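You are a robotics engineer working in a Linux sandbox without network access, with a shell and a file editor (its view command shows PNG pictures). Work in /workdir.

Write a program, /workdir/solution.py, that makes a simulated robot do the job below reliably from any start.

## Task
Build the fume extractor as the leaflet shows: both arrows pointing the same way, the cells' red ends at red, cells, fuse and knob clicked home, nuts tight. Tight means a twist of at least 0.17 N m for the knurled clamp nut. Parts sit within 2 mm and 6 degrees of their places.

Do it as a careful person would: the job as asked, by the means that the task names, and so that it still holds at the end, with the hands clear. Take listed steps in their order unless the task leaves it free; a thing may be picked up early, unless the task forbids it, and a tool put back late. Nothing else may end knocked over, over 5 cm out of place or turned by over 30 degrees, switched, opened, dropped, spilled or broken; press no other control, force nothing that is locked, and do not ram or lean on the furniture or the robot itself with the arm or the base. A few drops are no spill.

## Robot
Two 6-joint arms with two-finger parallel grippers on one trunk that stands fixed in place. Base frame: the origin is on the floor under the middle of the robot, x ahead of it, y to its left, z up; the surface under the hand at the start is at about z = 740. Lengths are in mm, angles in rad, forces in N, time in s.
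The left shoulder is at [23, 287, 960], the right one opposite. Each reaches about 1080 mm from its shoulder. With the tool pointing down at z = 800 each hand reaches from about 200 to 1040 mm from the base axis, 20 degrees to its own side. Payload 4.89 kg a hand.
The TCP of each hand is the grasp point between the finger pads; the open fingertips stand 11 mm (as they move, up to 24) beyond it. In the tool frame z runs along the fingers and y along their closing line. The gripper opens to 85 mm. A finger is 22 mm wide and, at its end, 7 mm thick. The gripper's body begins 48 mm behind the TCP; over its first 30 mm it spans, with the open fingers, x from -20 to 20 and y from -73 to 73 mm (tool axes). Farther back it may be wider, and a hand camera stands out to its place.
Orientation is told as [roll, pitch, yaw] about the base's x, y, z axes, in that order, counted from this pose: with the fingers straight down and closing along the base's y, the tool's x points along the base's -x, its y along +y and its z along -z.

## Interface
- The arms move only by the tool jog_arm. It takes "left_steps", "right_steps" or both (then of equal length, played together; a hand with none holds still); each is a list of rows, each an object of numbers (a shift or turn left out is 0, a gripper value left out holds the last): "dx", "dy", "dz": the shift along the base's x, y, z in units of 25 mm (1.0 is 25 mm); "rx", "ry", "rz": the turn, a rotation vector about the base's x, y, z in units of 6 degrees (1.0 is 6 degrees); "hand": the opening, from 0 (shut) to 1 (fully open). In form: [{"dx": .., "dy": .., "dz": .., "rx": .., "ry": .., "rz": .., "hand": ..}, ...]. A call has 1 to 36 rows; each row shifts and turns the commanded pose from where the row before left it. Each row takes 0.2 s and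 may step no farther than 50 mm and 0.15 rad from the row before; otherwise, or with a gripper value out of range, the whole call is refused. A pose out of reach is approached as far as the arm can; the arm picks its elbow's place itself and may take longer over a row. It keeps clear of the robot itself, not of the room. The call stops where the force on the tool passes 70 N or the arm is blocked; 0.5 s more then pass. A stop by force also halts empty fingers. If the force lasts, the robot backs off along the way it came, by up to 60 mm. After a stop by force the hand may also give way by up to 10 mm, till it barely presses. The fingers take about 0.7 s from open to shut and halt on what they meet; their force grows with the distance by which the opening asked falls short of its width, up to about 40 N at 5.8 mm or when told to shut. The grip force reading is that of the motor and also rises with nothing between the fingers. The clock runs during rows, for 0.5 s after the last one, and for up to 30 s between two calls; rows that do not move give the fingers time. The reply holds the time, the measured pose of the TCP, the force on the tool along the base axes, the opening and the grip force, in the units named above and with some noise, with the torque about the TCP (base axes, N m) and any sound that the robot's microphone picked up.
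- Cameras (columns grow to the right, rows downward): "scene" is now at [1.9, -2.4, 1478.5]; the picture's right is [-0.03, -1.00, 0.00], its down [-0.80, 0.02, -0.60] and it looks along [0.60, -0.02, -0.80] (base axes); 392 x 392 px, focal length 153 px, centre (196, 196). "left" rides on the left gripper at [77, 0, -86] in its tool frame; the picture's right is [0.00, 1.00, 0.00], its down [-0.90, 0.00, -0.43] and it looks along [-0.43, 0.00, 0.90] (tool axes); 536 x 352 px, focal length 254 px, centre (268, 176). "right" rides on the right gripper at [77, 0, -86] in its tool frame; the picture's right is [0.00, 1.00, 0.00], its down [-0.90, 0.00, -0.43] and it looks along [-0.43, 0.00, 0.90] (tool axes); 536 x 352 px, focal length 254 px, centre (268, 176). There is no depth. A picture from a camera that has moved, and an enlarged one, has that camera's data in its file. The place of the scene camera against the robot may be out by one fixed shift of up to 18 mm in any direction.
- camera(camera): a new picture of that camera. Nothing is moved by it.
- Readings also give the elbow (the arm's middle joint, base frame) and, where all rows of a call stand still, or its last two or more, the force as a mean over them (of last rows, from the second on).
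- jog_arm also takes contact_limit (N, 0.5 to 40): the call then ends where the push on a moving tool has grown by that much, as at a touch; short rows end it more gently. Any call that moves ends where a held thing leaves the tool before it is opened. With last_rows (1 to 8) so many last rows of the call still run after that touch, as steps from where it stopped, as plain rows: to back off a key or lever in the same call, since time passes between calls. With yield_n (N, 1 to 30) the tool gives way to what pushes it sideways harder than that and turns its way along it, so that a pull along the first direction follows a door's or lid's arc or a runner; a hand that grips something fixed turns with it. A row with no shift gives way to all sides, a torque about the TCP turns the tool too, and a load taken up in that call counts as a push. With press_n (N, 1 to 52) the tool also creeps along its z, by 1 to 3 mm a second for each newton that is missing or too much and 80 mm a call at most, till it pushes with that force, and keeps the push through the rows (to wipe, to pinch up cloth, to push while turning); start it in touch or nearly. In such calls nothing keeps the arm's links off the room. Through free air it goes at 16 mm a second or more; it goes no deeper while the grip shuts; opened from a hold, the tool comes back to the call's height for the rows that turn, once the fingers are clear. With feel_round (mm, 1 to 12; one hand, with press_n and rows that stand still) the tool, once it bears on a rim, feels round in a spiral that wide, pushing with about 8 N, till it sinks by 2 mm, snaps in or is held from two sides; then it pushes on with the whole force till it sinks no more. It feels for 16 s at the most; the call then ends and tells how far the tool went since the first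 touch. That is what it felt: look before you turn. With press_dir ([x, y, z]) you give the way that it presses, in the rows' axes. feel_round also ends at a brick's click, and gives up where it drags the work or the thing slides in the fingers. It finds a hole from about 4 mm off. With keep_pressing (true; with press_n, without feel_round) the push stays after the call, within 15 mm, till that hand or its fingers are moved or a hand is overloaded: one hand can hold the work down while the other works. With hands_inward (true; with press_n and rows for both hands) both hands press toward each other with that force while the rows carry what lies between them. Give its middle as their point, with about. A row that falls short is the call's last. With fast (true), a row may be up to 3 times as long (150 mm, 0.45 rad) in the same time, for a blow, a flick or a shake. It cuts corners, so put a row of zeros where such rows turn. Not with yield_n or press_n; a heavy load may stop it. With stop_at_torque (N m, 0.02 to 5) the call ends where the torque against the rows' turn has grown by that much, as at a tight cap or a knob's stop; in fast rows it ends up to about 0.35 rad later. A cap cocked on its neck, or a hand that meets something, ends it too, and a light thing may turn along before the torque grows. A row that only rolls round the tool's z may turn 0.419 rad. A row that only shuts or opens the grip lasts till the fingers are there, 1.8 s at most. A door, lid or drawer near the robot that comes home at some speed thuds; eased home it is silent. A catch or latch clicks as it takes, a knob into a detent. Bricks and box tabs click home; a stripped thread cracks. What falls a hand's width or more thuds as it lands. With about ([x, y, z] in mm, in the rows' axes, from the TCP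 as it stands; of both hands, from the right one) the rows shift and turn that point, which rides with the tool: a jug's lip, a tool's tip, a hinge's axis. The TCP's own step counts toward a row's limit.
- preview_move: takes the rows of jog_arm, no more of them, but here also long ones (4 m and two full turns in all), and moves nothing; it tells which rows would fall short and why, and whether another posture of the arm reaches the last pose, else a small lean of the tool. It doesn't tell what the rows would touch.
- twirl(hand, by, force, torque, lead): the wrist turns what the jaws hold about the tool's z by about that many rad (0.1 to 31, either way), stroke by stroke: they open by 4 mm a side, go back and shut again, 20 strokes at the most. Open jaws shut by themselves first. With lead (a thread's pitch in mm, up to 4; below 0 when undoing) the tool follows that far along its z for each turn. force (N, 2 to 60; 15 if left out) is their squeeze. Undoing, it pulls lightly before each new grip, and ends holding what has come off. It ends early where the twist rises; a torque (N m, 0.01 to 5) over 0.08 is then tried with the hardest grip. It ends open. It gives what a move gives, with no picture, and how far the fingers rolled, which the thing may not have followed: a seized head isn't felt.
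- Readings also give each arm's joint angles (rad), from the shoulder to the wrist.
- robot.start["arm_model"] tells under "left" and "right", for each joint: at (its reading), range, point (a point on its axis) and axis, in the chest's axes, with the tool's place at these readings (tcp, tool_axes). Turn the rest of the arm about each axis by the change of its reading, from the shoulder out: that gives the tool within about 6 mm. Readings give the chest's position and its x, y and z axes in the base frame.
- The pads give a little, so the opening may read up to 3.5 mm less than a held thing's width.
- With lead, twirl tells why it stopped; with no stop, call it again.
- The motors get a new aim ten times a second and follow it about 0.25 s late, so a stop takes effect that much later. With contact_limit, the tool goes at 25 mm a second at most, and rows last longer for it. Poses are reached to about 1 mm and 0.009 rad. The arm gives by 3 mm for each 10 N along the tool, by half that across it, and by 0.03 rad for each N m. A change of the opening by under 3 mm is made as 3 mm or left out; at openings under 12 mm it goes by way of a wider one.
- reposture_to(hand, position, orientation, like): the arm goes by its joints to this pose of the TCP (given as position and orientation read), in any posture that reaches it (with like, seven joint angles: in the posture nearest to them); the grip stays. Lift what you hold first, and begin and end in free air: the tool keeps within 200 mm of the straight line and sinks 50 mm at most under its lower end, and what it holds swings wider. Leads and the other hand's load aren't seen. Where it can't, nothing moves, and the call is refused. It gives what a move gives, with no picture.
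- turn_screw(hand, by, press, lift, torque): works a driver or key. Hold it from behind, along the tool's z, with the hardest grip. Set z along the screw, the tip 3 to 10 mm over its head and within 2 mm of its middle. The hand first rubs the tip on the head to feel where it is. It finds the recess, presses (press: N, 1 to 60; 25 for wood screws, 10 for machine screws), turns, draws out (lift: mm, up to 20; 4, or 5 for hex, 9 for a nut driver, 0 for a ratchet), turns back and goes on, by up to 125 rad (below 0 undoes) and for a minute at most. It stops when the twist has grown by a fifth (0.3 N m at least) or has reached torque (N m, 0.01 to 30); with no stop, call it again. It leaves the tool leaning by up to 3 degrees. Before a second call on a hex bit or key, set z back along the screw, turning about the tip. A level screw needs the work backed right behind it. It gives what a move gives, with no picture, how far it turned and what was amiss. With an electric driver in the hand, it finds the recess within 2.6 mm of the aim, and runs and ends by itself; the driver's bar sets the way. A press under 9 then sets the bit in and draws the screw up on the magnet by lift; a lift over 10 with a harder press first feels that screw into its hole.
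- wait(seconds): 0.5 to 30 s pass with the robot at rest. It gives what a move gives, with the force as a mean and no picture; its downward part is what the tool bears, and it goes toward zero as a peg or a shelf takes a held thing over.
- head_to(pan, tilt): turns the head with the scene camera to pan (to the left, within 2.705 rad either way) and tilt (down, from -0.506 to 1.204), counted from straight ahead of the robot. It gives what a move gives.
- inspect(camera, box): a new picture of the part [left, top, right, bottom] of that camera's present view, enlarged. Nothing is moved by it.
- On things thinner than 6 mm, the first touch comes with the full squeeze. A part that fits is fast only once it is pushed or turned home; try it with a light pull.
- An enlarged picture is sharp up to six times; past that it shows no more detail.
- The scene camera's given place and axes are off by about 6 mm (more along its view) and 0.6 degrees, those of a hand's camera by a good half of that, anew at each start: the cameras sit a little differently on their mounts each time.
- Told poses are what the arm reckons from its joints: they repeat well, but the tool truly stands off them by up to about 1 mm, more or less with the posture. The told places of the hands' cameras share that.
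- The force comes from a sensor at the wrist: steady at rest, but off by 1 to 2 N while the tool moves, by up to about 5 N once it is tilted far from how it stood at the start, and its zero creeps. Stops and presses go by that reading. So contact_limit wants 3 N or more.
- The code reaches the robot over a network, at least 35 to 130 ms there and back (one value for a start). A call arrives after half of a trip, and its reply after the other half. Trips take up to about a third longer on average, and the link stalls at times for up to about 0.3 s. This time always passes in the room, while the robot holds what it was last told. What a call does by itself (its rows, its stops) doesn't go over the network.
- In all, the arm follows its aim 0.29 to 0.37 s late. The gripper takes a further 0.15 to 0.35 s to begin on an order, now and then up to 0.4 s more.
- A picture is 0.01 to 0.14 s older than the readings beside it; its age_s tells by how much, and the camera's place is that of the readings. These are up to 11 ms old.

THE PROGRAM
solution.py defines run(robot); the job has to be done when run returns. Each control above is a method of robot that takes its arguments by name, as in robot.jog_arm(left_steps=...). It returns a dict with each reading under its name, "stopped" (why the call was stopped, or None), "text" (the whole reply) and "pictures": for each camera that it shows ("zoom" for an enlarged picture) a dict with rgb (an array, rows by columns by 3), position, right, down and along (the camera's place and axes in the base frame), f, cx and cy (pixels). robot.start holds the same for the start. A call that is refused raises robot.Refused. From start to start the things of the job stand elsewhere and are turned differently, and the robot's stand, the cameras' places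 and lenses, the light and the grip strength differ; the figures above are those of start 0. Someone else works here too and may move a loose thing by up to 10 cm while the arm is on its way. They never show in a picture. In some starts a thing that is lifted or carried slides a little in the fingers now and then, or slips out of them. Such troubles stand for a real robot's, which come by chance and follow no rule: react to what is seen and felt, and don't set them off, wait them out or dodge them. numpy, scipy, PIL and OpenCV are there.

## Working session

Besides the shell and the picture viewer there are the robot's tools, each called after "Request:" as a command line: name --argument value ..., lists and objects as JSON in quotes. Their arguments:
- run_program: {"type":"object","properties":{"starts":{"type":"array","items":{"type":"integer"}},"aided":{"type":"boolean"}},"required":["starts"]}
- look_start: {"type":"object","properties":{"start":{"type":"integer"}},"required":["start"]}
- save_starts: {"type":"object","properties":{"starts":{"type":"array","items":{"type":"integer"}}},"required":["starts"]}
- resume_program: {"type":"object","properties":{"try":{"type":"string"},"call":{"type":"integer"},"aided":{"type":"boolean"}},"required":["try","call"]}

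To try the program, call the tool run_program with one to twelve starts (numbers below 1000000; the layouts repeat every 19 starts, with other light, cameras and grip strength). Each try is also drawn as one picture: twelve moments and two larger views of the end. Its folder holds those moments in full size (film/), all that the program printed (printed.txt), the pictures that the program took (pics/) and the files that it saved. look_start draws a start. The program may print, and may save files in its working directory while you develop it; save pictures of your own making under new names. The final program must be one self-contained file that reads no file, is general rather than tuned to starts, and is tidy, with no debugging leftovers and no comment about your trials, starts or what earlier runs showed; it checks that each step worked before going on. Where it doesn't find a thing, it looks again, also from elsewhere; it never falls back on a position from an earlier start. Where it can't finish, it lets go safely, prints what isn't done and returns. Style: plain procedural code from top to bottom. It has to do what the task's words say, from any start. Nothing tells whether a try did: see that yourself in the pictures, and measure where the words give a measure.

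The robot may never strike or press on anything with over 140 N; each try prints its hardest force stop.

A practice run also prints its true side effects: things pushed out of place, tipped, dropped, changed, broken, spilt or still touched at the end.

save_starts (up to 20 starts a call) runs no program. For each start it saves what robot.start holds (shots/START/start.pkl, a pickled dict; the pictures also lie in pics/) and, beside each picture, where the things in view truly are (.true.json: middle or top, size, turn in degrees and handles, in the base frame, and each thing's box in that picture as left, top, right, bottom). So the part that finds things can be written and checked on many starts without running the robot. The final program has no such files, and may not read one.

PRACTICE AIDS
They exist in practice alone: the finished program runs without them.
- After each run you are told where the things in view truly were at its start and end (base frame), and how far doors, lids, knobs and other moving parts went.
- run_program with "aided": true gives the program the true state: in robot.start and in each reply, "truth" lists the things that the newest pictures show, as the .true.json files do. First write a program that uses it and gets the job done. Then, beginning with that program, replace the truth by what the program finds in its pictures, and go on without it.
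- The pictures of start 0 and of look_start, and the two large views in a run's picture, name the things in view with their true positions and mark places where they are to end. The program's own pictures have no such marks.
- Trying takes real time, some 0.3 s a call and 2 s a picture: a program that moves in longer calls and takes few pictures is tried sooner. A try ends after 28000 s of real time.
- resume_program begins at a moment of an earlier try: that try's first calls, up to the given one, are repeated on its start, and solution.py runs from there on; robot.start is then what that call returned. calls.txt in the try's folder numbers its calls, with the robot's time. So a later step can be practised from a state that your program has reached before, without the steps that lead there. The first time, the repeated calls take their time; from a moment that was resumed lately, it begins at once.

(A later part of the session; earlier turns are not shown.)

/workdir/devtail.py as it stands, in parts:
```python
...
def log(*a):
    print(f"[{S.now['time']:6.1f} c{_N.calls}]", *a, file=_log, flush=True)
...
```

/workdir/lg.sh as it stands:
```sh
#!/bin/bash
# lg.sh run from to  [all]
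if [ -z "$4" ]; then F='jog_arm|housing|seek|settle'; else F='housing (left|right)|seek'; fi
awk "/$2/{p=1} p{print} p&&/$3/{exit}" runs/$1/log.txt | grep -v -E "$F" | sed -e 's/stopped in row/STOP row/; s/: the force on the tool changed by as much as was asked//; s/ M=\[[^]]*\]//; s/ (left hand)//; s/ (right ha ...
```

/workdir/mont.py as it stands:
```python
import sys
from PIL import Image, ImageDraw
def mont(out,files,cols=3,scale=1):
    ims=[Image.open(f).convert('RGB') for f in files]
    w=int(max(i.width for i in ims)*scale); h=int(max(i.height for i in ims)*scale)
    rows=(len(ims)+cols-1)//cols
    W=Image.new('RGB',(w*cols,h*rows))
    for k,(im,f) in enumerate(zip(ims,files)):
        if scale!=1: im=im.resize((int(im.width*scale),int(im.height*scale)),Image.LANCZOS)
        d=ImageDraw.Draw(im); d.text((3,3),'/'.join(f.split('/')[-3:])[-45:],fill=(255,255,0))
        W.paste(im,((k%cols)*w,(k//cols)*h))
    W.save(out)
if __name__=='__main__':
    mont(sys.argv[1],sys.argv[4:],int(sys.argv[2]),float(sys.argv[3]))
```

```bash
cd /workdir; W=170 ./lg.sh 031_start84 '======= dust' '>> survey' | grep -v 'hold True' | head -70; cd runs/031_start84; ls | grep r_pleated | head -3; python3 ../../mont.py /tmp/m.jpg 1 1.0 $(ls | grep 'o.*_pleated' | grep -v '_s_' | head -2)
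```

```text
[ 154.1 c0] ======= dust filter
[ 154.1 c0] >> study dust filter
[ 161.6 c4] look 1
[ 161.6 c4] recognise dust filter 2 w 0.80 sup 0.91 col 0.76 n 422 at [ 21.37 160.12  26.48] up [ 0. -0.  1.] 0.4s o002_r_dust_filter.jpg
[ 161.6 c4] recognise dust filter 2 w 0.80 sup 0.91 col 0.76 n 422 at [ 21.37 160.12  26.48] up [ 0. -0.  1.] 1.4s o003_r_dust_filter.jpg
[ 161.6 c4] << study True
[ 161.6 c4] plan dust filter 0.2s cost 5.0 left hold 0/6 take 2.8 short 0 wide 18
[ 161.6 c4] >> take dust filter
[ 171.4 c10] >> caught 
[ 171.4 c10] << caught False
[ 172.8 c11] << take True
[ 172.8 c11] >> put_in dust filter
[ 178.6 c17] >> line_up 
[ 191.0 c37] << line_up True
[ 191.0 c37] >> sink 
[ 194.4 c38] << sink 57.068241692608126
[ 194.4 c38] >> caught 
[ 196.3 c39] << caught False
[ 197.1 c40] >> line_up 
[ 202.4 c50] << line_up True
[ 202.4 c50] >> sink 
[ 205.9 c51] << sink 56.67902394906605
[ 213.8 c52] >> press 
[ 215.8 c53] << press False
[ 215.8 c53] >> sink 
[ 217.3 c54] << sink 0.10519953353445999
[ 219.6 c56] << put_in True
[ 219.6 c56] >> study dust filter
[ 225.7 c61] look 2
[ 225.7 c61] recognise dust filter 2 w 0.49 sup 0.89 col 0.14 n 314 at [30.83 45.41 32.28] up [-0.  0.  1.] 0.4s o020_r_dust_filter.jpg
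[ 225.7 c61] recognise dust filter 2 w 0.49 sup 0.89 col 0.14 n 314 at [30.83 45.41 32.28] up [-0.  0.  1.] 1.8s o021_r_dust_filter.jpg
[ 225.7 c61] recognise dust filter 2 w 0.60 sup 0.94 col 0.20 n 311 at [31.12 44.52 32.11] up [ 0.   -0.02  1.  ] 8.3s o022_r_dust_filter.jpg
[ 225.7 c61] << study True
[ 225.7 c62] ======= done dust filter True [ 1.15 -0.59  1.51]
[ 225.7 c62] ======= pleated filter
[ 225.7 c62] >> study pleated filter
[ 243.8 c66] look 3
[ 243.8 c66] recognise pleated filter 2 w 0.54 sup 0.54 col 1.00 n 436 at [111.28 160.23  27.02] up [0. 0. 1.] 0.3s o024_r_pleated_filter.jpg
[ 243.8 c66] recognise pleated filter 2 w 0.54 sup 0.54 col 1.00 n 436 at [111.28 160.23  27.02] up [0. 0. 1.] 1.3s o025_r_pleated_filter.jpg
[ 243.8 c66] recognise pleated filter 2 w 0.54 sup 0.54 col 1.00 n 436 at [111.28 160.23  27.03] up [-0. -0.  1.] 5.6s o026_r_pleated_filter.jpg
[ 243.8 c66] << study False
[ 243.8 c66] >> survey pleated filter
o024_r_pleated_filter.jpg
o025_r_pleated_filter.jpg
o026_r_pleated_filter.jpg
```

View /tmp/m.jpg

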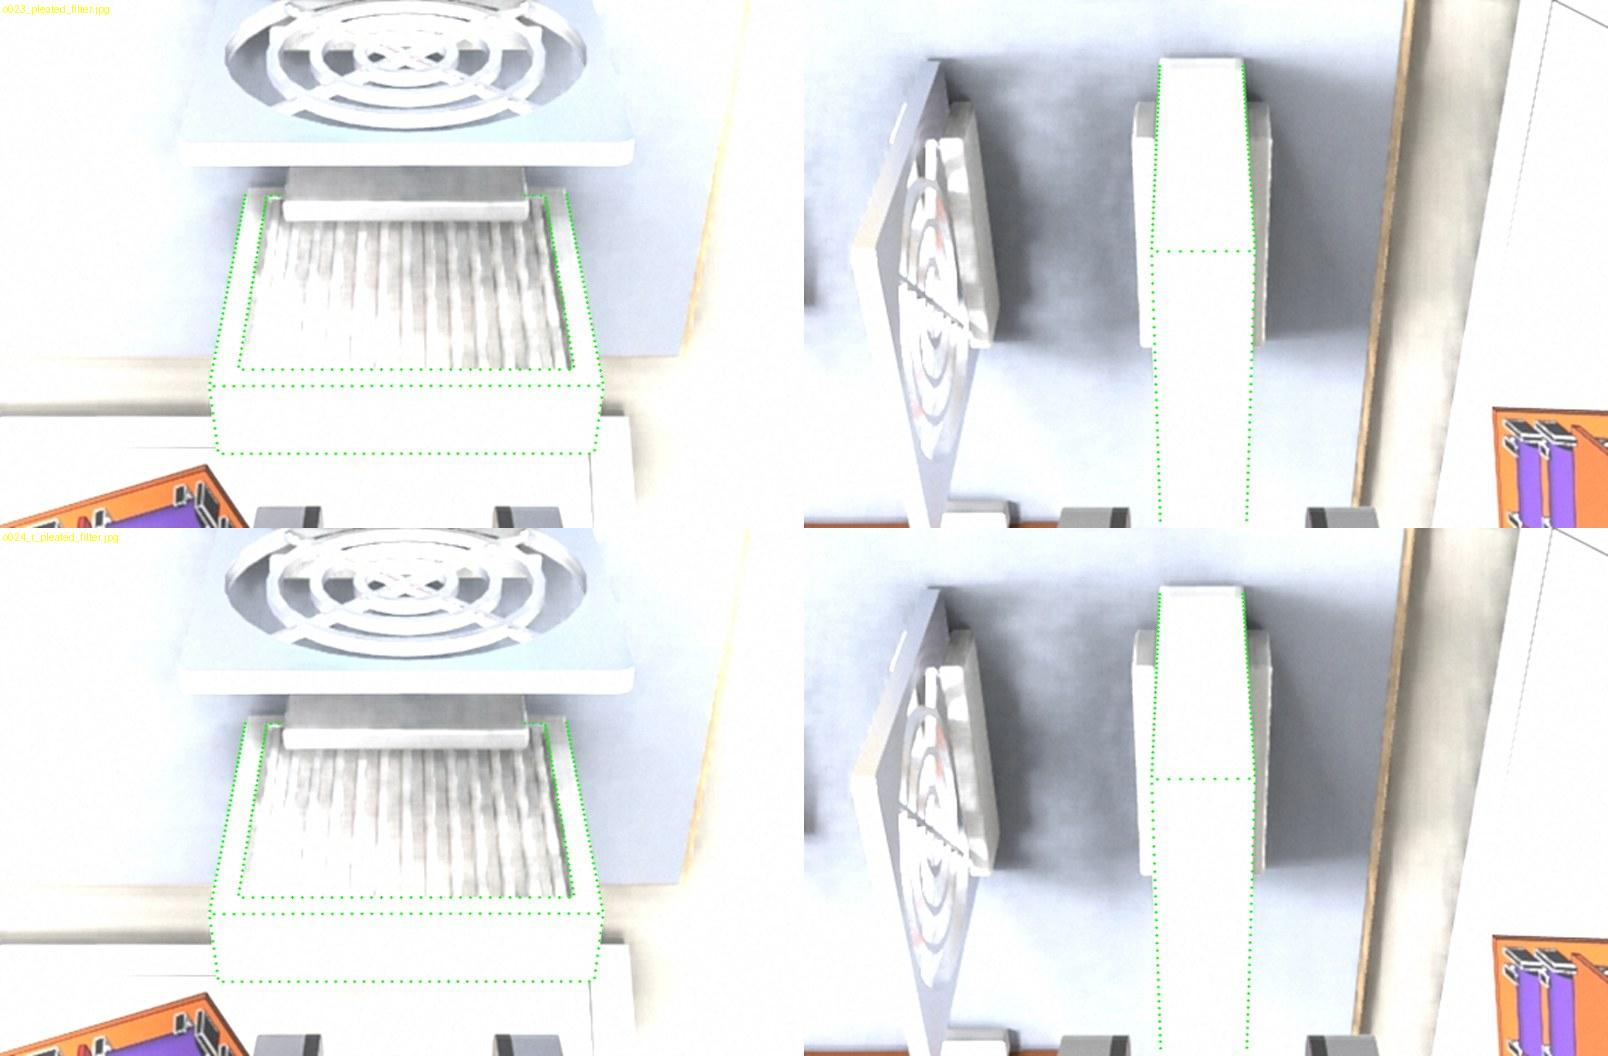

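```bash
cd /workdir/runs/031_start84; python3 ../../mont.py /tmp/m.jpg 1 0.9 o020_r_dust_filter.jpg ../029_start84/o068_dust_filter.jpg ../029_start84/pics/000_left.png; cd /workdir; cat > studystat.py <<'E'
import re,glob,collections,numpy as np
D=collections.defaultdict(list)
for f in sorted(glob.glob('runs/02[49]*/log.txt')+glob.glob('runs/017*/log.txt')):
    best=None
    for l in open(f):
        if '>> study' in l: best=None
        m=re.search(r'(?:recognise|settle) ([a-z ]+?) (?:2 )?w ([\d.]+) sup ([\d.]+) col ([\d.]+)',l)
        if m and (best is None or float(m.group(2))>best[1]): best=(m.group(1),*map(float,m.groups()[1:]))
        if '<< study True' in l: D[best[0]].append((best[1:],f[5:16]))
for k,v in D.items(): v.sort(); print(k,len(v),'median',np.median([x[0][0] for x in v]),v[:4])
E
python3 studystat.py
```

```text
fan 46 median 0.865 [((0.61, 0.85, 0.56), '029_start84'), ((0.73, 0.85, 0.85), '017_start40'), ((0.74, 0.87, 0.85), '017_start44'), ((0.77, 0.91, 0.85), '017_start38')]
dust filter 57 median 0.84 [((0.7, 0.85, 0.71), '029_start84'), ((0.7, 0.86, 0.71), '029_start84'), ((0.74, 0.81, 0.88), '029_start84'), ((0.75, 0.82, 0.88), '029_start84')]
pleated filter 38 median 0.815 [((0.61, 0.79, 0.77), '017_start42'), ((0.64, 0.79, 0.76), '024_start64'), ((0.64, 0.86, 0.75), '017_start52'), ((0.65, 0.82, 0.8), '017_start40')]
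carbon filter 39 median 0.89 [((0.82, 0.84, 0.97), '029_start87'), ((0.83, 0.86, 0.95), '029_start85'), ((0.84, 0.85, 0.99), '029_start80'), ((0.84, 0.87, 0.96), '017_start40')]
wire guard 80 median 0.75 [((0.52, 0.52, 1.0), '017_start42'), ((0.53, 0.53, 1.0), '017_start42'), ((0.62, 0.83, 0.74), '017_start42'), ((0.68, 0.78, 0.84), '029_start77')]
cell 97 median 0.79 [((0.66, 0.89, 0.74), '017_start44'), ((0.66, 0.92, 0.71), '017_start38'), ((0.67, 0.82, 0.82), '017_start44'), ((0.67, 0.91, 0.74), '017_start44')]
fuse 67 median 0.9 [((0.56, 0.92, 0.61), '017_start44'), ((0.7, 0.92, 0.76), '017_start44'), ((0.78, 0.88, 0.89), '017_start52'), ((0.78, 0.9, 0.86), '017_start40')]
knob 47 median 0.81 [((0.7, 0.71, 0.99), '024_start72'), ((0.73, 0.74, 0.99), '029_start80'), ((0.75, 0.82, 0.91), '017_start44'), ((0.77, 0.78, 0.99), '017_start49')]
cover 38 median 0.905 [((0.77, 0.65, 0.97), '017_start49'), ((0.78, 0.65, 0.99), '024_start60'), ((0.8, 0.67, 0.97), '029_start85'), ((0.81, 0.68, 0.97), '024_start72')]
nut 89 median 0.9 [((0.79, 0.79, 1.0), '017_start49'), ((0.79, 0.8, 1.0), '029_start87'), ((0.81, 0.81, 1.0), '017_start40'), ((0.82, 0.83, 0.99), '017_start52')]
```

View /tmp/m.jpg

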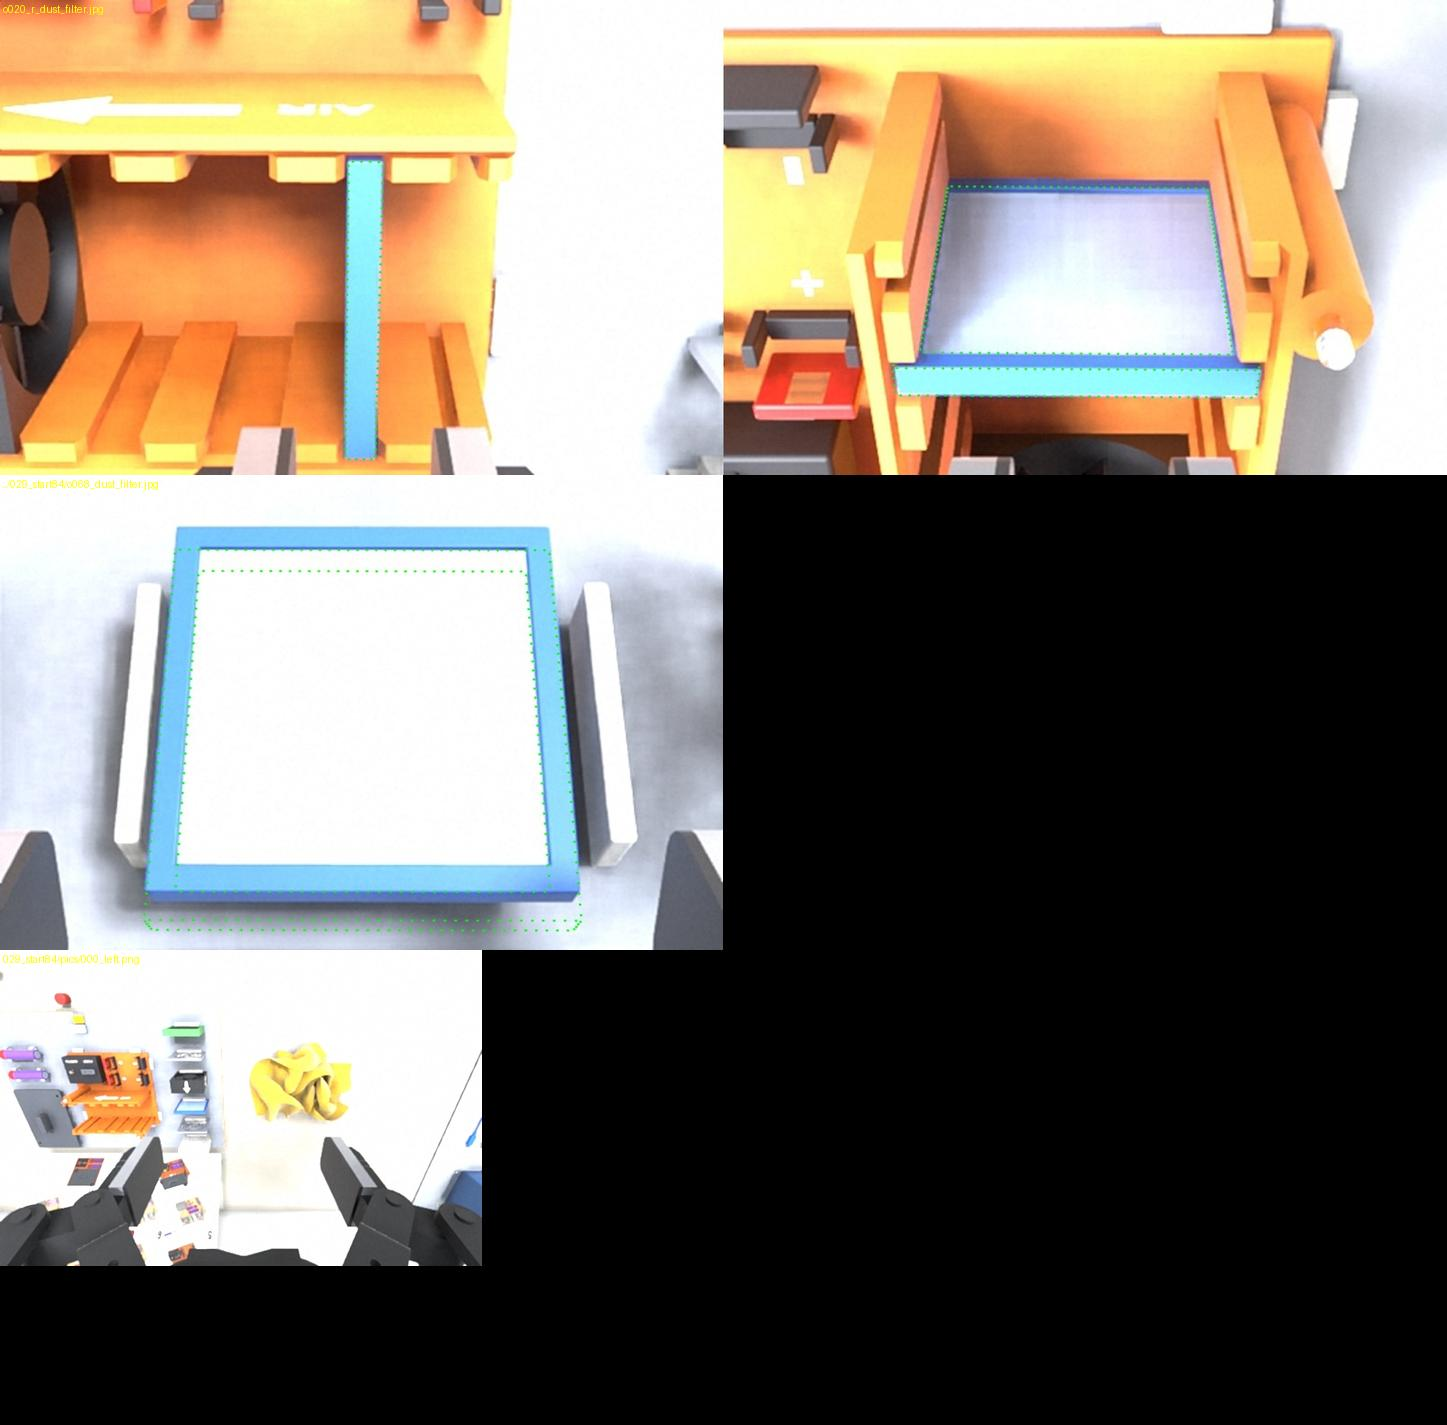

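```bash
cd /workdir; wc -l src/*; cat src/a_geom.py src/ba_parts.py src/bb_kinds.py
```

```text
  168 src/a_geom.py
   96 src/ba_parts.py
  148 src/bb_kinds.py
  113 src/ca_fit.py
  122 src/cb_find.py
  122 src/d_arm.py
  246 src/e_room.py
  307 src/f_start.py
  292 src/g_plan.py
  195 src/h_jobs.py
 1809 total
"""Builds the fume extractor in the leaflet's order.

The hands' cameras are first trued on the housing. Then each part is found by fitting its model to pictures, taken
with a hold that suits its seat, measured in the fingers, lowered by feel, fastened, and looked at before the next."""

import functools
import itertools
from types import SimpleNamespace

import cv2
import numpy as np
from scipy.optimize import least_squares
from scipy.spatial import ConvexHull
from scipy.spatial.distance import cdist
from scipy.spatial.transform import Rotation

X, Y, Z = np.eye(3)
TABLE = 740.0
S = SimpleNamespace()  # the robot, its last readings, and what is known of the scene
PLACE, MOUNT = {}, {}  # for each camera, its told pose on the tool, and how it truly sits against that


# ---------------------------------------------------------------- poses (4 x 4, mm)

def frame(p=(0, 0, 0), R=None):
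    T = np.eye(4)
    T[:3, 3] = p
    if R is not None:
        T[:3, :3] = R
    return T


def turn(axis, degrees):
    """A pose that turns about an axis through the origin."""
    return frame(R=Rotation.from_rotvec(unit(axis) * np.radians(degrees)).as_matrix())


def shift(x=0.0, y=0.0, z=0.0):
    return frame((x, y, z))


def nudge(step):
    """The pose for three shifts and a rotation vector."""
    return frame(step[:3], Rotation.from_rotvec(step[3:]).as_matrix())


def difference(T):
    """The three shifts and the rotation vector of a pose."""
    return np.r_[T[:3, 3], Rotation.from_matrix(T[:3, :3]).as_rotvec()]


def inv(T):
    return frame(-T[:3, :3].T @ T[:3, 3], T[:3, :3].T)


def carry(T, points):
    return np.asarray(points, float) @ T[:3, :3].T + T[:3, 3]


def unit(v):
    v = np.asarray(v, float)
    return v / np.maximum(np.linalg.norm(v, axis=-1, keepdims=True), 1e-9)


def angle(a, b):
    return np.degrees(np.arccos(np.clip(unit(a) @ unit(b), -1, 1)))


def axes(p, y, z):
    """The pose at p with this z axis, its y axis as near to y as can be."""
    z = unit(z)
    x = unit(np.cross(y, z))
    return frame(p, np.stack([x, np.cross(z, x), z], 1))


# ---------------------------------------------------------------- shapes

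def box(x0, x1, y0, y1, z0, z1):
    return np.array(list(itertools.product((x0, x1), (y0, y1), (z0, z1))), float)


def ring(radius, z, x=0.0, y=0.0, sides=32):
    a = np.arange(sides) * 2 * np.pi / sides
    return np.stack([x + radius * np.cos(a), y + radius * np.sin(a), np.full(sides, float(z))], 1)


def rod(radius, z0, z1, x=0.0, y=0.0, sides=32):
    return np.r_[ring(radius, z0, x, y, sides), ring(radius, z1, x, y, sides)]


def oblong(x0, x1, y0, y1, z):
    return np.array([(x0, y0, z), (x1, y0, z), (x1, y1, z), (x0, y1, z)], float)


def shape(solids, marks=(), spacing=1.5, plain=()):
    """A model from convex solids and flat marks (outline, normal), with points along its edges.
    The plain solids only hide things: their edges are not looked for."""
    edges, planes = [], []
    for count, corners in enumerate(list(solids) + list(plain)):
        hull = ConvexHull(corners)
        planes.append(np.unique(hull.equations.round(6), axis=0))
        normals = hull.equations[:, :3]
        for i, neighbours in enumerate(hull.neighbors if count < len(solids) else ()):
            for k, j in enumerate(neighbours):
                bend = normals[i] @ normals[j]
                if j > i and bend < 0.99999:
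                    a, b = corners[np.delete(hull.simplices[i], k)]
                    edges.append((a, b, normals[i], normals[j], bend < 0.75))
    for outline, normal in marks:
        edges += [(a, b, normal, normal, True) for a, b in zip(outline, np.roll(outline, -1, 0))]
    rows = []
    for a, b, n1, n2, sharp in edges:
        n = max(1, int(np.linalg.norm(b - a) / spacing))
        rows += [np.r_[a + (b - a) * (k + 0.5) / n, unit(b - a), n1, n2, sharp] for k in range(n)]
    rows = np.array(rows).reshape(-1, 13)
    corners = list(solids) + list(plain)
    middles = np.array([c.mean(0) for c in corners])
    return SimpleNamespace(corners=corners, planes=planes, middles=middles, points=rows[:, :3], along=rows[:, 3:6],
                           radii=np.array([np.linalg.norm(c - m, axis=1).max() for c, m in zip(corners, middles)]),
                           n1=rows[:, 6:9], n2=rows[:, 9:12], sharp=rows[:, 12] > 0, hull=np.vstack(corners))


def hidden(model, T, points, eye, margin=-0.15):
    """Which points the model at pose T hides from the eye."""
    local, eye = carry(inv(T), points), carry(inv(T), eye)
    out = np.zeros(len(points), bool)
    middle = local.mean(0)
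    share = np.clip((model.middles - middle) @ (eye - middle) / np.sum((eye - middle) ** 2), 0, 1)
    apart = np.linalg.norm(model.middles - middle - share[:, None] * (eye - middle), axis=1) - model.radii - margin
    for k in np.flatnonzero(apart < np.linalg.norm(local - middle, axis=1).max()):
        planes = model.planes[k]
        start = local @ planes[:, :3].T + planes[:, 3] - margin
        end = planes[:, :3] @ eye + planes[:, 3] - margin
        near = np.flatnonzero(~((start > 0) & (end > 0)).any(1) & ~out)
        start = start[near]
        cross = start / np.where(np.abs(start - end) < 1e-9, 1e-9, start - end)
        out[near] = np.where(start > 0, cross, 0).max(1) < np.where(end > 0, cross, 1).min(1)
    return out


def skin(solid, count=120):
    """Points spread over a convex solid's surface, with their normals."""
    hull = ConvexHull(solid)
    a, b, c = np.moveaxis(solid[hull.simplices], 1, 0)
    area = np.cumsum(np.linalg.norm(np.cross(b - a, c - a), axis=1))
    k = np.arange(count) + 0.5
    face = np.searchsorted(area, k / count * area[-1])
    u, v = np.sqrt(k * 0.7549 % 1)[:, None], (k * 0.5698 % 1)[:, None]
    return a[face] * (1 - u) + b[face] * u * (1 - v) + c[face] * u * v, hull.equations[face, :3]


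def block(x, y, half_x, half_y, height):
    return box(x - half_x, x + half_x, y - half_y, y + half_y, 0, height)


def rounded(half_x, half_y, radius, z0, z1):
    return np.array([(sx * (half_x - radius + radius * np.cos(a)), sy * (half_y - radius + radius * np.sin(a)), z)
                     for sx in (-1, 1) for sy in (-1, 1) for a in np.radians([0, 22.5, 45, 67.5, 90]) for z in (z0, z1)])


def along_y(points):
    """The same shape with its y and z changed over."""
    return np.asarray(points, float)[:, [0, 2, 1]]


def arrow(tail, neck, point, shaft, head, z):
    return np.array([(shaft, tail, z), (shaft, neck, z), (head, neck, z), (0, point, z),
                     (-head, neck, z), (-shaft, neck, z), (-shaft, tail, z)], float)


# ---------------------------------------------------------------- the housing and its board
# Housing axes: the origin lies under its middle, x runs from the cells to the duct, the air goes to -y.
# The board's axes are the same, lower by the housing's feet.

DUCT_X, DUCT_TOP, FLOOR, FEET, BOARD = 32.0, 64.75, 4.0, 0.9, 10.0
SLOTS = [(-63.4, 3), (-35.6, 25), (-4.4, 10), (21.4, 14), (45.1, 6), (63.4, 3)]
STUDS = [(-7.4, -57.9), (71.4, 57.9)]
HOLDERS = [(-28.0, 36.0), (-61.0, 36.0)]
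SHAFT, SOCKET = (-50.0, -58.0), (-50.0, -28.0)
RACK = [(-124, 10), (-80, 3), (-30, 25), (22, 6), (66, 3), (112, 14)]
RACK_Y = 160.0


def housing_model():
    solids = [box(-79.7, 80, -77.7, 77.7, 0, FLOOR), box(-75.5, -24.3, -75.5, -12.4, FLOOR, 23.6),
              box(-4.6, 4.6, -12, 12, 23.6, 32) + (*SOCKET, 0),
              np.r_[rod(3, 23.6, 34.5, *SHAFT, 16), ring(2.3, 35.3, *SHAFT, 16)]]
    ends = [-71.25] + [y + side * (thick / 2 + 0.33) for y, thick in SLOTS for side in (-1, 1)] + [71.25]
    for side in (-1, 1):
        rib, wall, outside = DUCT_X + side * np.array([26.4, 30.4, 34.45])
        solids.append(box(wall, outside, -71.25, 71.25, FLOOR, DUCT_TOP))
        solids += [np.r_[box(rib, wall, a, b, FLOOR, 61.5), oblong(rib, wall, a + 1.6, b - 1.6, 64.55)]
                   for a, b in zip(ends[::2], ends[1::2])]
    for x, y in STUDS:
        solids += [rod(7, FLOOR, DUCT_TOP + 0.2, x, y), rod(2.45, DUCT_TOP, 72.2, x, y, 16)]
    marks = [(carry(shift(-2.45, 0, 45.3) @ turn(Y, -90), arrow(22, -4.2, -22.3, 4.2, 11.5, 0)), -X)]
    marks += [(oblong(-0.55, 0.55, y - 2.7, y + 2.7, 32) + (*SOCKET, 0), Z) for y in (-4.6, 4.6)]
    for x, y in HOLDERS:
        for side in (-1, 1):
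            solids.append(box(x - 10.7, x + 10.7, y + side * 33.35, y + side * 36.85, FLOOR, 22.85))
            solids += [box(x + side * 9.8, x + side * 12.4, y + at - 2.85, y + at + 2.85, FLOOR, 17.6) for at in (-24, 24)]
        marks += [(oblong(x - 3.3, x + 3.3, 21.45, 23.15, FLOOR), Z), (oblong(x - 0.85, x + 0.85, 19, 25.6, FLOOR), Z)]
    return shape(solids, marks, spacing=2.0)


def board_model():
    """The board with its rack, cradles, rests and stops."""
    solids = [box(-152, 148, -220, 220, -BOARD, 0), block(-124, -40, 6, 13, 8)]
    for side in (-1, 1):
        solids += [block(x + side * (thick / 2 + 2.6), RACK_Y, 1.9, 21.8, 13) for x, thick in RACK]
        solids.append(block(66 + side * 36, -160, 4, 30, 8))
        for other in (-1, 1):
            solids += [block(x + other * 11.1, -160 + side * 24, 1.45, 3, 13) for x in (-78, -38)]
            solids += [block(side * 83.6, other * 51, 3, 10, 6), block(side * 52, other * 81.5, 10, 3, 6)]
        solids += [block(x, -160 + side * 24, 9.7, 3, 3.5) for x in (-78, -38)]
    return shape([], plain=solids)


HOUSING, FIXTURES = housing_model(), board_model()
RAISED = shape([], plain=FIXTURES.corners[1:])
ELECTRICS = shape([], plain=[solid for solid in HOUSING.corners if solid[:, 0].max() < -15])
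LEAFLET = shape([], plain=[np.r_[oblong(160, 400, -270, 270, -BOARD), oblong(340, 400, -270, 270, 270)]])


# ---------------------------------------------------------------- the gripper, in the tool's axes

FULL_OPENING, PAD_HALF = 85.0, 11.0
CAMERA = axes((76.6, 0, -86.2), (-0.9028, 0, -0.43), (-0.43, 0, 0.9028))


def fingertip(opening):
    """How far the fingertips stand beyond the TCP."""
    return np.sqrt(57.5 ** 2 - (opening / 2 - 5.7) ** 2) - 33.15


def both_sides(solids):
    return [solid * (1, side, 1) for solid in solids for side in (-1, 1)]


def crust(solids, spacing):
    """Points all over the solids' faces and edges."""
    faces = [skin(solid, int(ConvexHull(solid).area / (1.5 * spacing) ** 2))[0] for solid in solids]
    return np.vstack([*solids, *faces, shape(solids, spacing=spacing).points])


@functools.cache
def gripper(opening):
    """The hand at an opening: its pads as a camera sees them, what of it blocks the view, and points that must stay clear."""
    y, z = opening / 2, fingertip(opening)
    outline = [(x, z - 37.3) for x in (-PAD_HALF, PAD_HALF)]
    outline += [(side * (6 + 5 * np.cos(a)), z - 5 + 5 * np.sin(a)) for side in (-1, 1) for a in np.radians([0, 30, 60, 90])]
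    pads = [np.array([(u, y + depth, v) for u, v in outline for depth in layer]) for layer in ((0, 1.55), (1.55, 6.6))]
    elbow = 62 + 0.14 * opening
    fingers = [box(-PAD_HALF, PAD_HALF, y, y + 7, z - 37.5, z),
               np.r_[oblong(-7, 7, y + 6, y + 13, z - 6.5), box(-8, 8, y + 3, y + 32, z - 56, z - 44)]]
    links = [np.r_[box(-15, 15, y + 1, y + 14, z - 50, z - 37), box(-20, 20, 8, 21, -82, -66)],
             np.r_[box(-13, 13, y + 20, y + 33, z - 56, z - 44), box(-17, 17, 40, elbow, -86, -60)]]
    body = [np.r_[oblong(-20, 20, -22, 22, -48), box(-20, 20, -42, 42, -101, -76)], rod(39, -165, -101, sides=16),
            box(-58, -32, -18, 18, -120, -82), box(36, 70, -8, 8, -126, -100),
            np.array([(u, side * 15, v) for u, v in ((63, -94), (87, -82), (99, -105), (77, -115)) for side in (-1, 1)], float)]
    return SimpleNamespace(pads=shape(both_sides(pads), spacing=1.0),
                           blind=shape([], plain=both_sides(fingers + links) + body[:1]),
                           whole=shape([], plain=both_sides(fingers + links) + body),
                           fingers=crust(both_sides(fingers), 2.0), body=crust(both_sides(links) + body, 6.0))


# ---------------------------------------------------------------- the loose parts, each in the axes it has when built in

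ANY_TURNS = Rotation.random(20000, 0).as_matrix()


def spins(axis, count):
    return [turn(axis, 360 * k / count) for k in range(count)]


def upright(up):
    """The turn that brings this axis of a part to the top."""
    return inv(axes((0, 0, 0), X if abs(up[1]) > 0.9 else Y, up))


def patch(points, normal):
    return np.asarray(points, float), np.tile(normal, (len(points), 1))


def hold(tip, closing, approach, width, cost=0.0, give=2):
    """A way to hold a part, with either finger on either side. G is the tool's pose in the part's axes.
    tip: where the middle of the fingers' ends comes. give: how much higher they may take it."""
    return [SimpleNamespace(G=axes(tip, side * closing, approach) @ shift(z=-fingertip(width)), width=width, cost=cost,
                            give=give, low=False) for side in (1, -1)]


def leaning(corner, closing, up, toward, degrees, width, cost, low=False):
    """A hold for turning a part over: the hand leans from up toward another axis, its pads' lowest corner at corner.
    low: the corner must come as near to the ground as it can."""
    s, c = np.sin(np.radians(degrees)), np.cos(np.radians(degrees))
    holds = hold(corner + PAD_HALF * (s * up - c * toward), closing, -c * up - s * toward, width, cost)
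    for way in holds:
        way.low = low
    return holds


def rolling(ground, up, radius, degrees, cost):
    """A leaning hold that stays clear of the ground both while a round part stands on this end and while it lies."""
    corner = (ground + 1.3 * up) * Z + (2 * PAD_HALF * np.cos(np.radians(degrees)) - radius + 1.3) * Y
    return leaning(corner, X, up * Z, Y, degrees, 2 * radius, cost)


def distinct(turns, alike, degrees):
    """Poses from those of the turns that lie so far apart, not counting what leaves the part as it was."""
    kept = []
    while len(turns):
        kept.append(frame(R=turns[0]))
        same = np.array([(kept[-1] @ T)[:3, :3] for T in alike])
        turns = turns[np.einsum("nij,kij->nk", turns, same).max(1) < 1 + 2 * np.cos(np.radians(degrees))]
    return kept


def kind(name, model, paint, alike, ups, holds, round_about=None, thick=None, berths=(), shows=1.0, lean=180):
    """paint: colours with the spots that show them. alike: the turns that leave the part as it was.
    ups: the axes that may point up when it is set down, the best first. lean: how far it may tilt after a fall.
    round_about: the axis of a round part. thick: that of a plate.
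    berths: its poses in the places that the board has for it. shows: the share of its edges that stand out."""
    middle = (model.hull.min(0) + model.hull.max(0)) / 2
    size = np.ptp(model.hull, axis=0).max()
    level = np.array([(turn(Z, yaw) @ upright(up))[:3, :3] for up in ups for yaw in range(0, 360, 10 if size > 50 else 15)])
    tumbled = np.r_[level, ANY_TURNS[ANY_TURNS[:, 2, 2] > np.cos(np.radians(lean))]]
    return SimpleNamespace(name=name, model=model, paint=paint, alike=alike, ups=ups, holds=holds,
                           rests=distinct(level, alike, 6), tumbles=distinct(tumbled, alike, np.clip(1150 / size, 12, 22)),
                           round_about=round_about, thick=thick, berths=berths, shows=shows, middle=middle, size=size,
                           crust=crust(model.corners, min(4.0, size / 10)))


def in_rack(thick):
    return [shift(x, RACK_Y, 30) @ turn(Z, 90) for x, gap in RACK if gap == thick]


def plate_kind(name, thick, colour, inner):
    body = box(-30, 30, -thick / 2, thick / 2, -30, 30)
    marks = [(along_y(outline) + side * thick / 2 * Y, side * Y) for outline in inner for side in (-1, 1)]
    points, normals = skin(body, 500)
    rim = np.abs(points[:, [0, 2]]).max(1) > 26.5
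    holds = hold(15 * Z, Y, -Z, thick, give=10)
    for degrees in (40, 50):
        holds += leaning(25 * Z + (1 - thick / 2) * Y, X, Y, Z, degrees, 60, 40, low=thick < 8)
    return kind(name, shape([body], marks), [(colour, points[rim], normals[rim])],
                [a @ b for a in spins(Y, 4) for b in spins(Z, 2)], [Z, Y], holds, thick=thick, berths=in_rack(thick))


def fan_kind():
    body = along_y(rounded(30, 30, 2.3, -12.5, 12.5))
    marks = [(carry(side, arrow(10.6, -1.95, -10.8, 1.8, 5.55, 30)), side[:3, 2]) for side in spins(Y, 4)]
    marks += [(along_y(ring(radius, side * 12.5)), side * Y) for radius, side in ((27.85, 1), (27.85, -1), (11, -1))]
    paint = [("black", *skin(body)), ("white", *patch(along_y(ring(6, -12.5, sides=8)), -Y)),
             ("black", *patch(along_y(ring(6, 12.5, sides=8)), Y))]
    for side in spins(Y, 4):
        head = np.array([(-3, -3.6, 30), (3, -3.6, 30), (0, -6, 30)])
        paint += [("white", *patch(carry(side, head), side[:3, 2])),
                  ("black", *patch(carry(side, head[:2] * (1.3, -1, 1)), side[:3, 2]))]
    holds = hold(17 * Z, Y, -Z, 25, give=4)
    for side, degrees in itertools.product((-1, 1), (35, 45, 55)):
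        holds += leaning(14 * Z - side * 7 * Y, X, side * Y, Z, degrees, 60, 10)
    return kind("fan", shape([body], marks), paint, spins(Y, 4), [Z, Y, -Y], holds, berths=in_rack(25))


def cell_kind():
    red, purple = along_y(rod(9.25, -31.85, -22.3)), along_y(rod(9.25, -22.3, 31.85))
    model = shape([red, purple], [(along_y(ring(6.85, 31.85)), Y)], 1.2, plain=[along_y(rod(3.9, -33.2, -31.85, sides=8))])
    holds = [way for along in (0, -5, 5) for way in hold(along * Y - 4.5 * Z, X, -Z, 18.5, abs(along), give=1)]
    return kind("cell", model, [("purple", *skin(purple)), ("red", *skin(red))], spins(Y, 36), [Z], holds, Y)


def fuse_kind():
    body = box(-2.3, 2.3, -9.4, 9.4, 6.5, 18.5)
    blades = [box(-0.33, 0.33, y - 2.6, y + 2.6, 0, 6.5) for y in (-4.6, 4.6)]
    holds = hold(9 * Z, X, -Z, 5) + hold((-1.3, 0, 12.5), Y, -X, 19, 30)
    for degrees in (30, 38, 45):
        holds += leaning(np.array([-1.3, 0, 16.5]), Y, X, Z, degrees, 19, degrees / 3, low=True)
    return kind("fuse", shape([body] + blades, spacing=0.7), [("yellow", *skin(body))], spins(Z, 2), [X, Z], holds)


def knob_kind():
    body = np.r_[rod(9.8, 0, 15.3), ring(9.3, 15.8)]
    paint = [("red", *skin(body)), ("red", *patch(ring(1.5, 15.8, sides=6), Z)), ("hole", *patch(ring(1.5, 0, sides=6), -Z))]
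    holds = hold(4 * Z, X, -Z, 20, give=4)
    for ground, up, degrees in ((0, 1, 60), (0, 1, 45), (15.8, -1, 60), (15.8, -1, 45)):
        holds += rolling(ground, up, 10, degrees, 10)
    return kind("knob", shape([body], [(ring(3.15, 0, sides=16), -Z)], 0.8), paint, spins(Z, 24), [Z, X, -Z], holds, Z)


def nut_kind():
    body, hub = carry(turn(Z, 15), rod(12, 6, 16, sides=12)), rod(6.5, 0, 6)
    marks = [(ring(2.8, 0, sides=16), -Z), (ring(2.8, 16, sides=16), Z)]
    holds = hold(6 * Z, X, -Z, 23.2, give=3) + rolling(0, 1, 11.6, 45, 10) + rolling(0, 1, 11.6, 55, 10)
    holds += rolling(16, -1, 11.6, 60, 10) + rolling(16, -1, 11.6, 54, 16)
    return kind("nut", shape([body, hub], marks, 0.8), [("dark", *skin(body)), ("dark", *skin(hub))],
                spins(Z, 12), [Z, X, -Z], holds, Z)


def cover_kind():
    plate, handle = rounded(47.45, 71.45, 5, 0, 4), box(-6, 6, -19.8, 19.8, 4, 25.6)
    marks = [(ring(2.9, 4, side * 39.45, side * 57.9, 16), Z) for side in (-1, 1)]
    return kind("cover", shape([plate, handle], marks, 2.0), [("grey", *skin(plate))], spins(Z, 2), [Z],
                hold(8 * Z, X, -Z, 12, give=4) + hold(8 * Z, Y, -Z, 40, 5, give=4),
                berths=[shift(66, -160, 8) @ turn(Z, 90)], shows=0.82, lean=35)


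FRAME = [oblong(-26, 26, -26, 26, 0)]
FAN, CELL, FUSE, KNOB, NUT, COVER = fan_kind(), cell_kind(), fuse_kind(), knob_kind(), nut_kind(), cover_kind()
DUST = plate_kind("dust filter", 6, "blue", FRAME)
PLEATED = plate_kind("pleated filter", 14, "pale", FRAME)
CARBON = plate_kind("carbon filter", 10, "green", FRAME)
GUARD = plate_kind("wire guard", 3, "plain", [ring(radius, 0) for radius in (27, 20.7, 14.1)])
```

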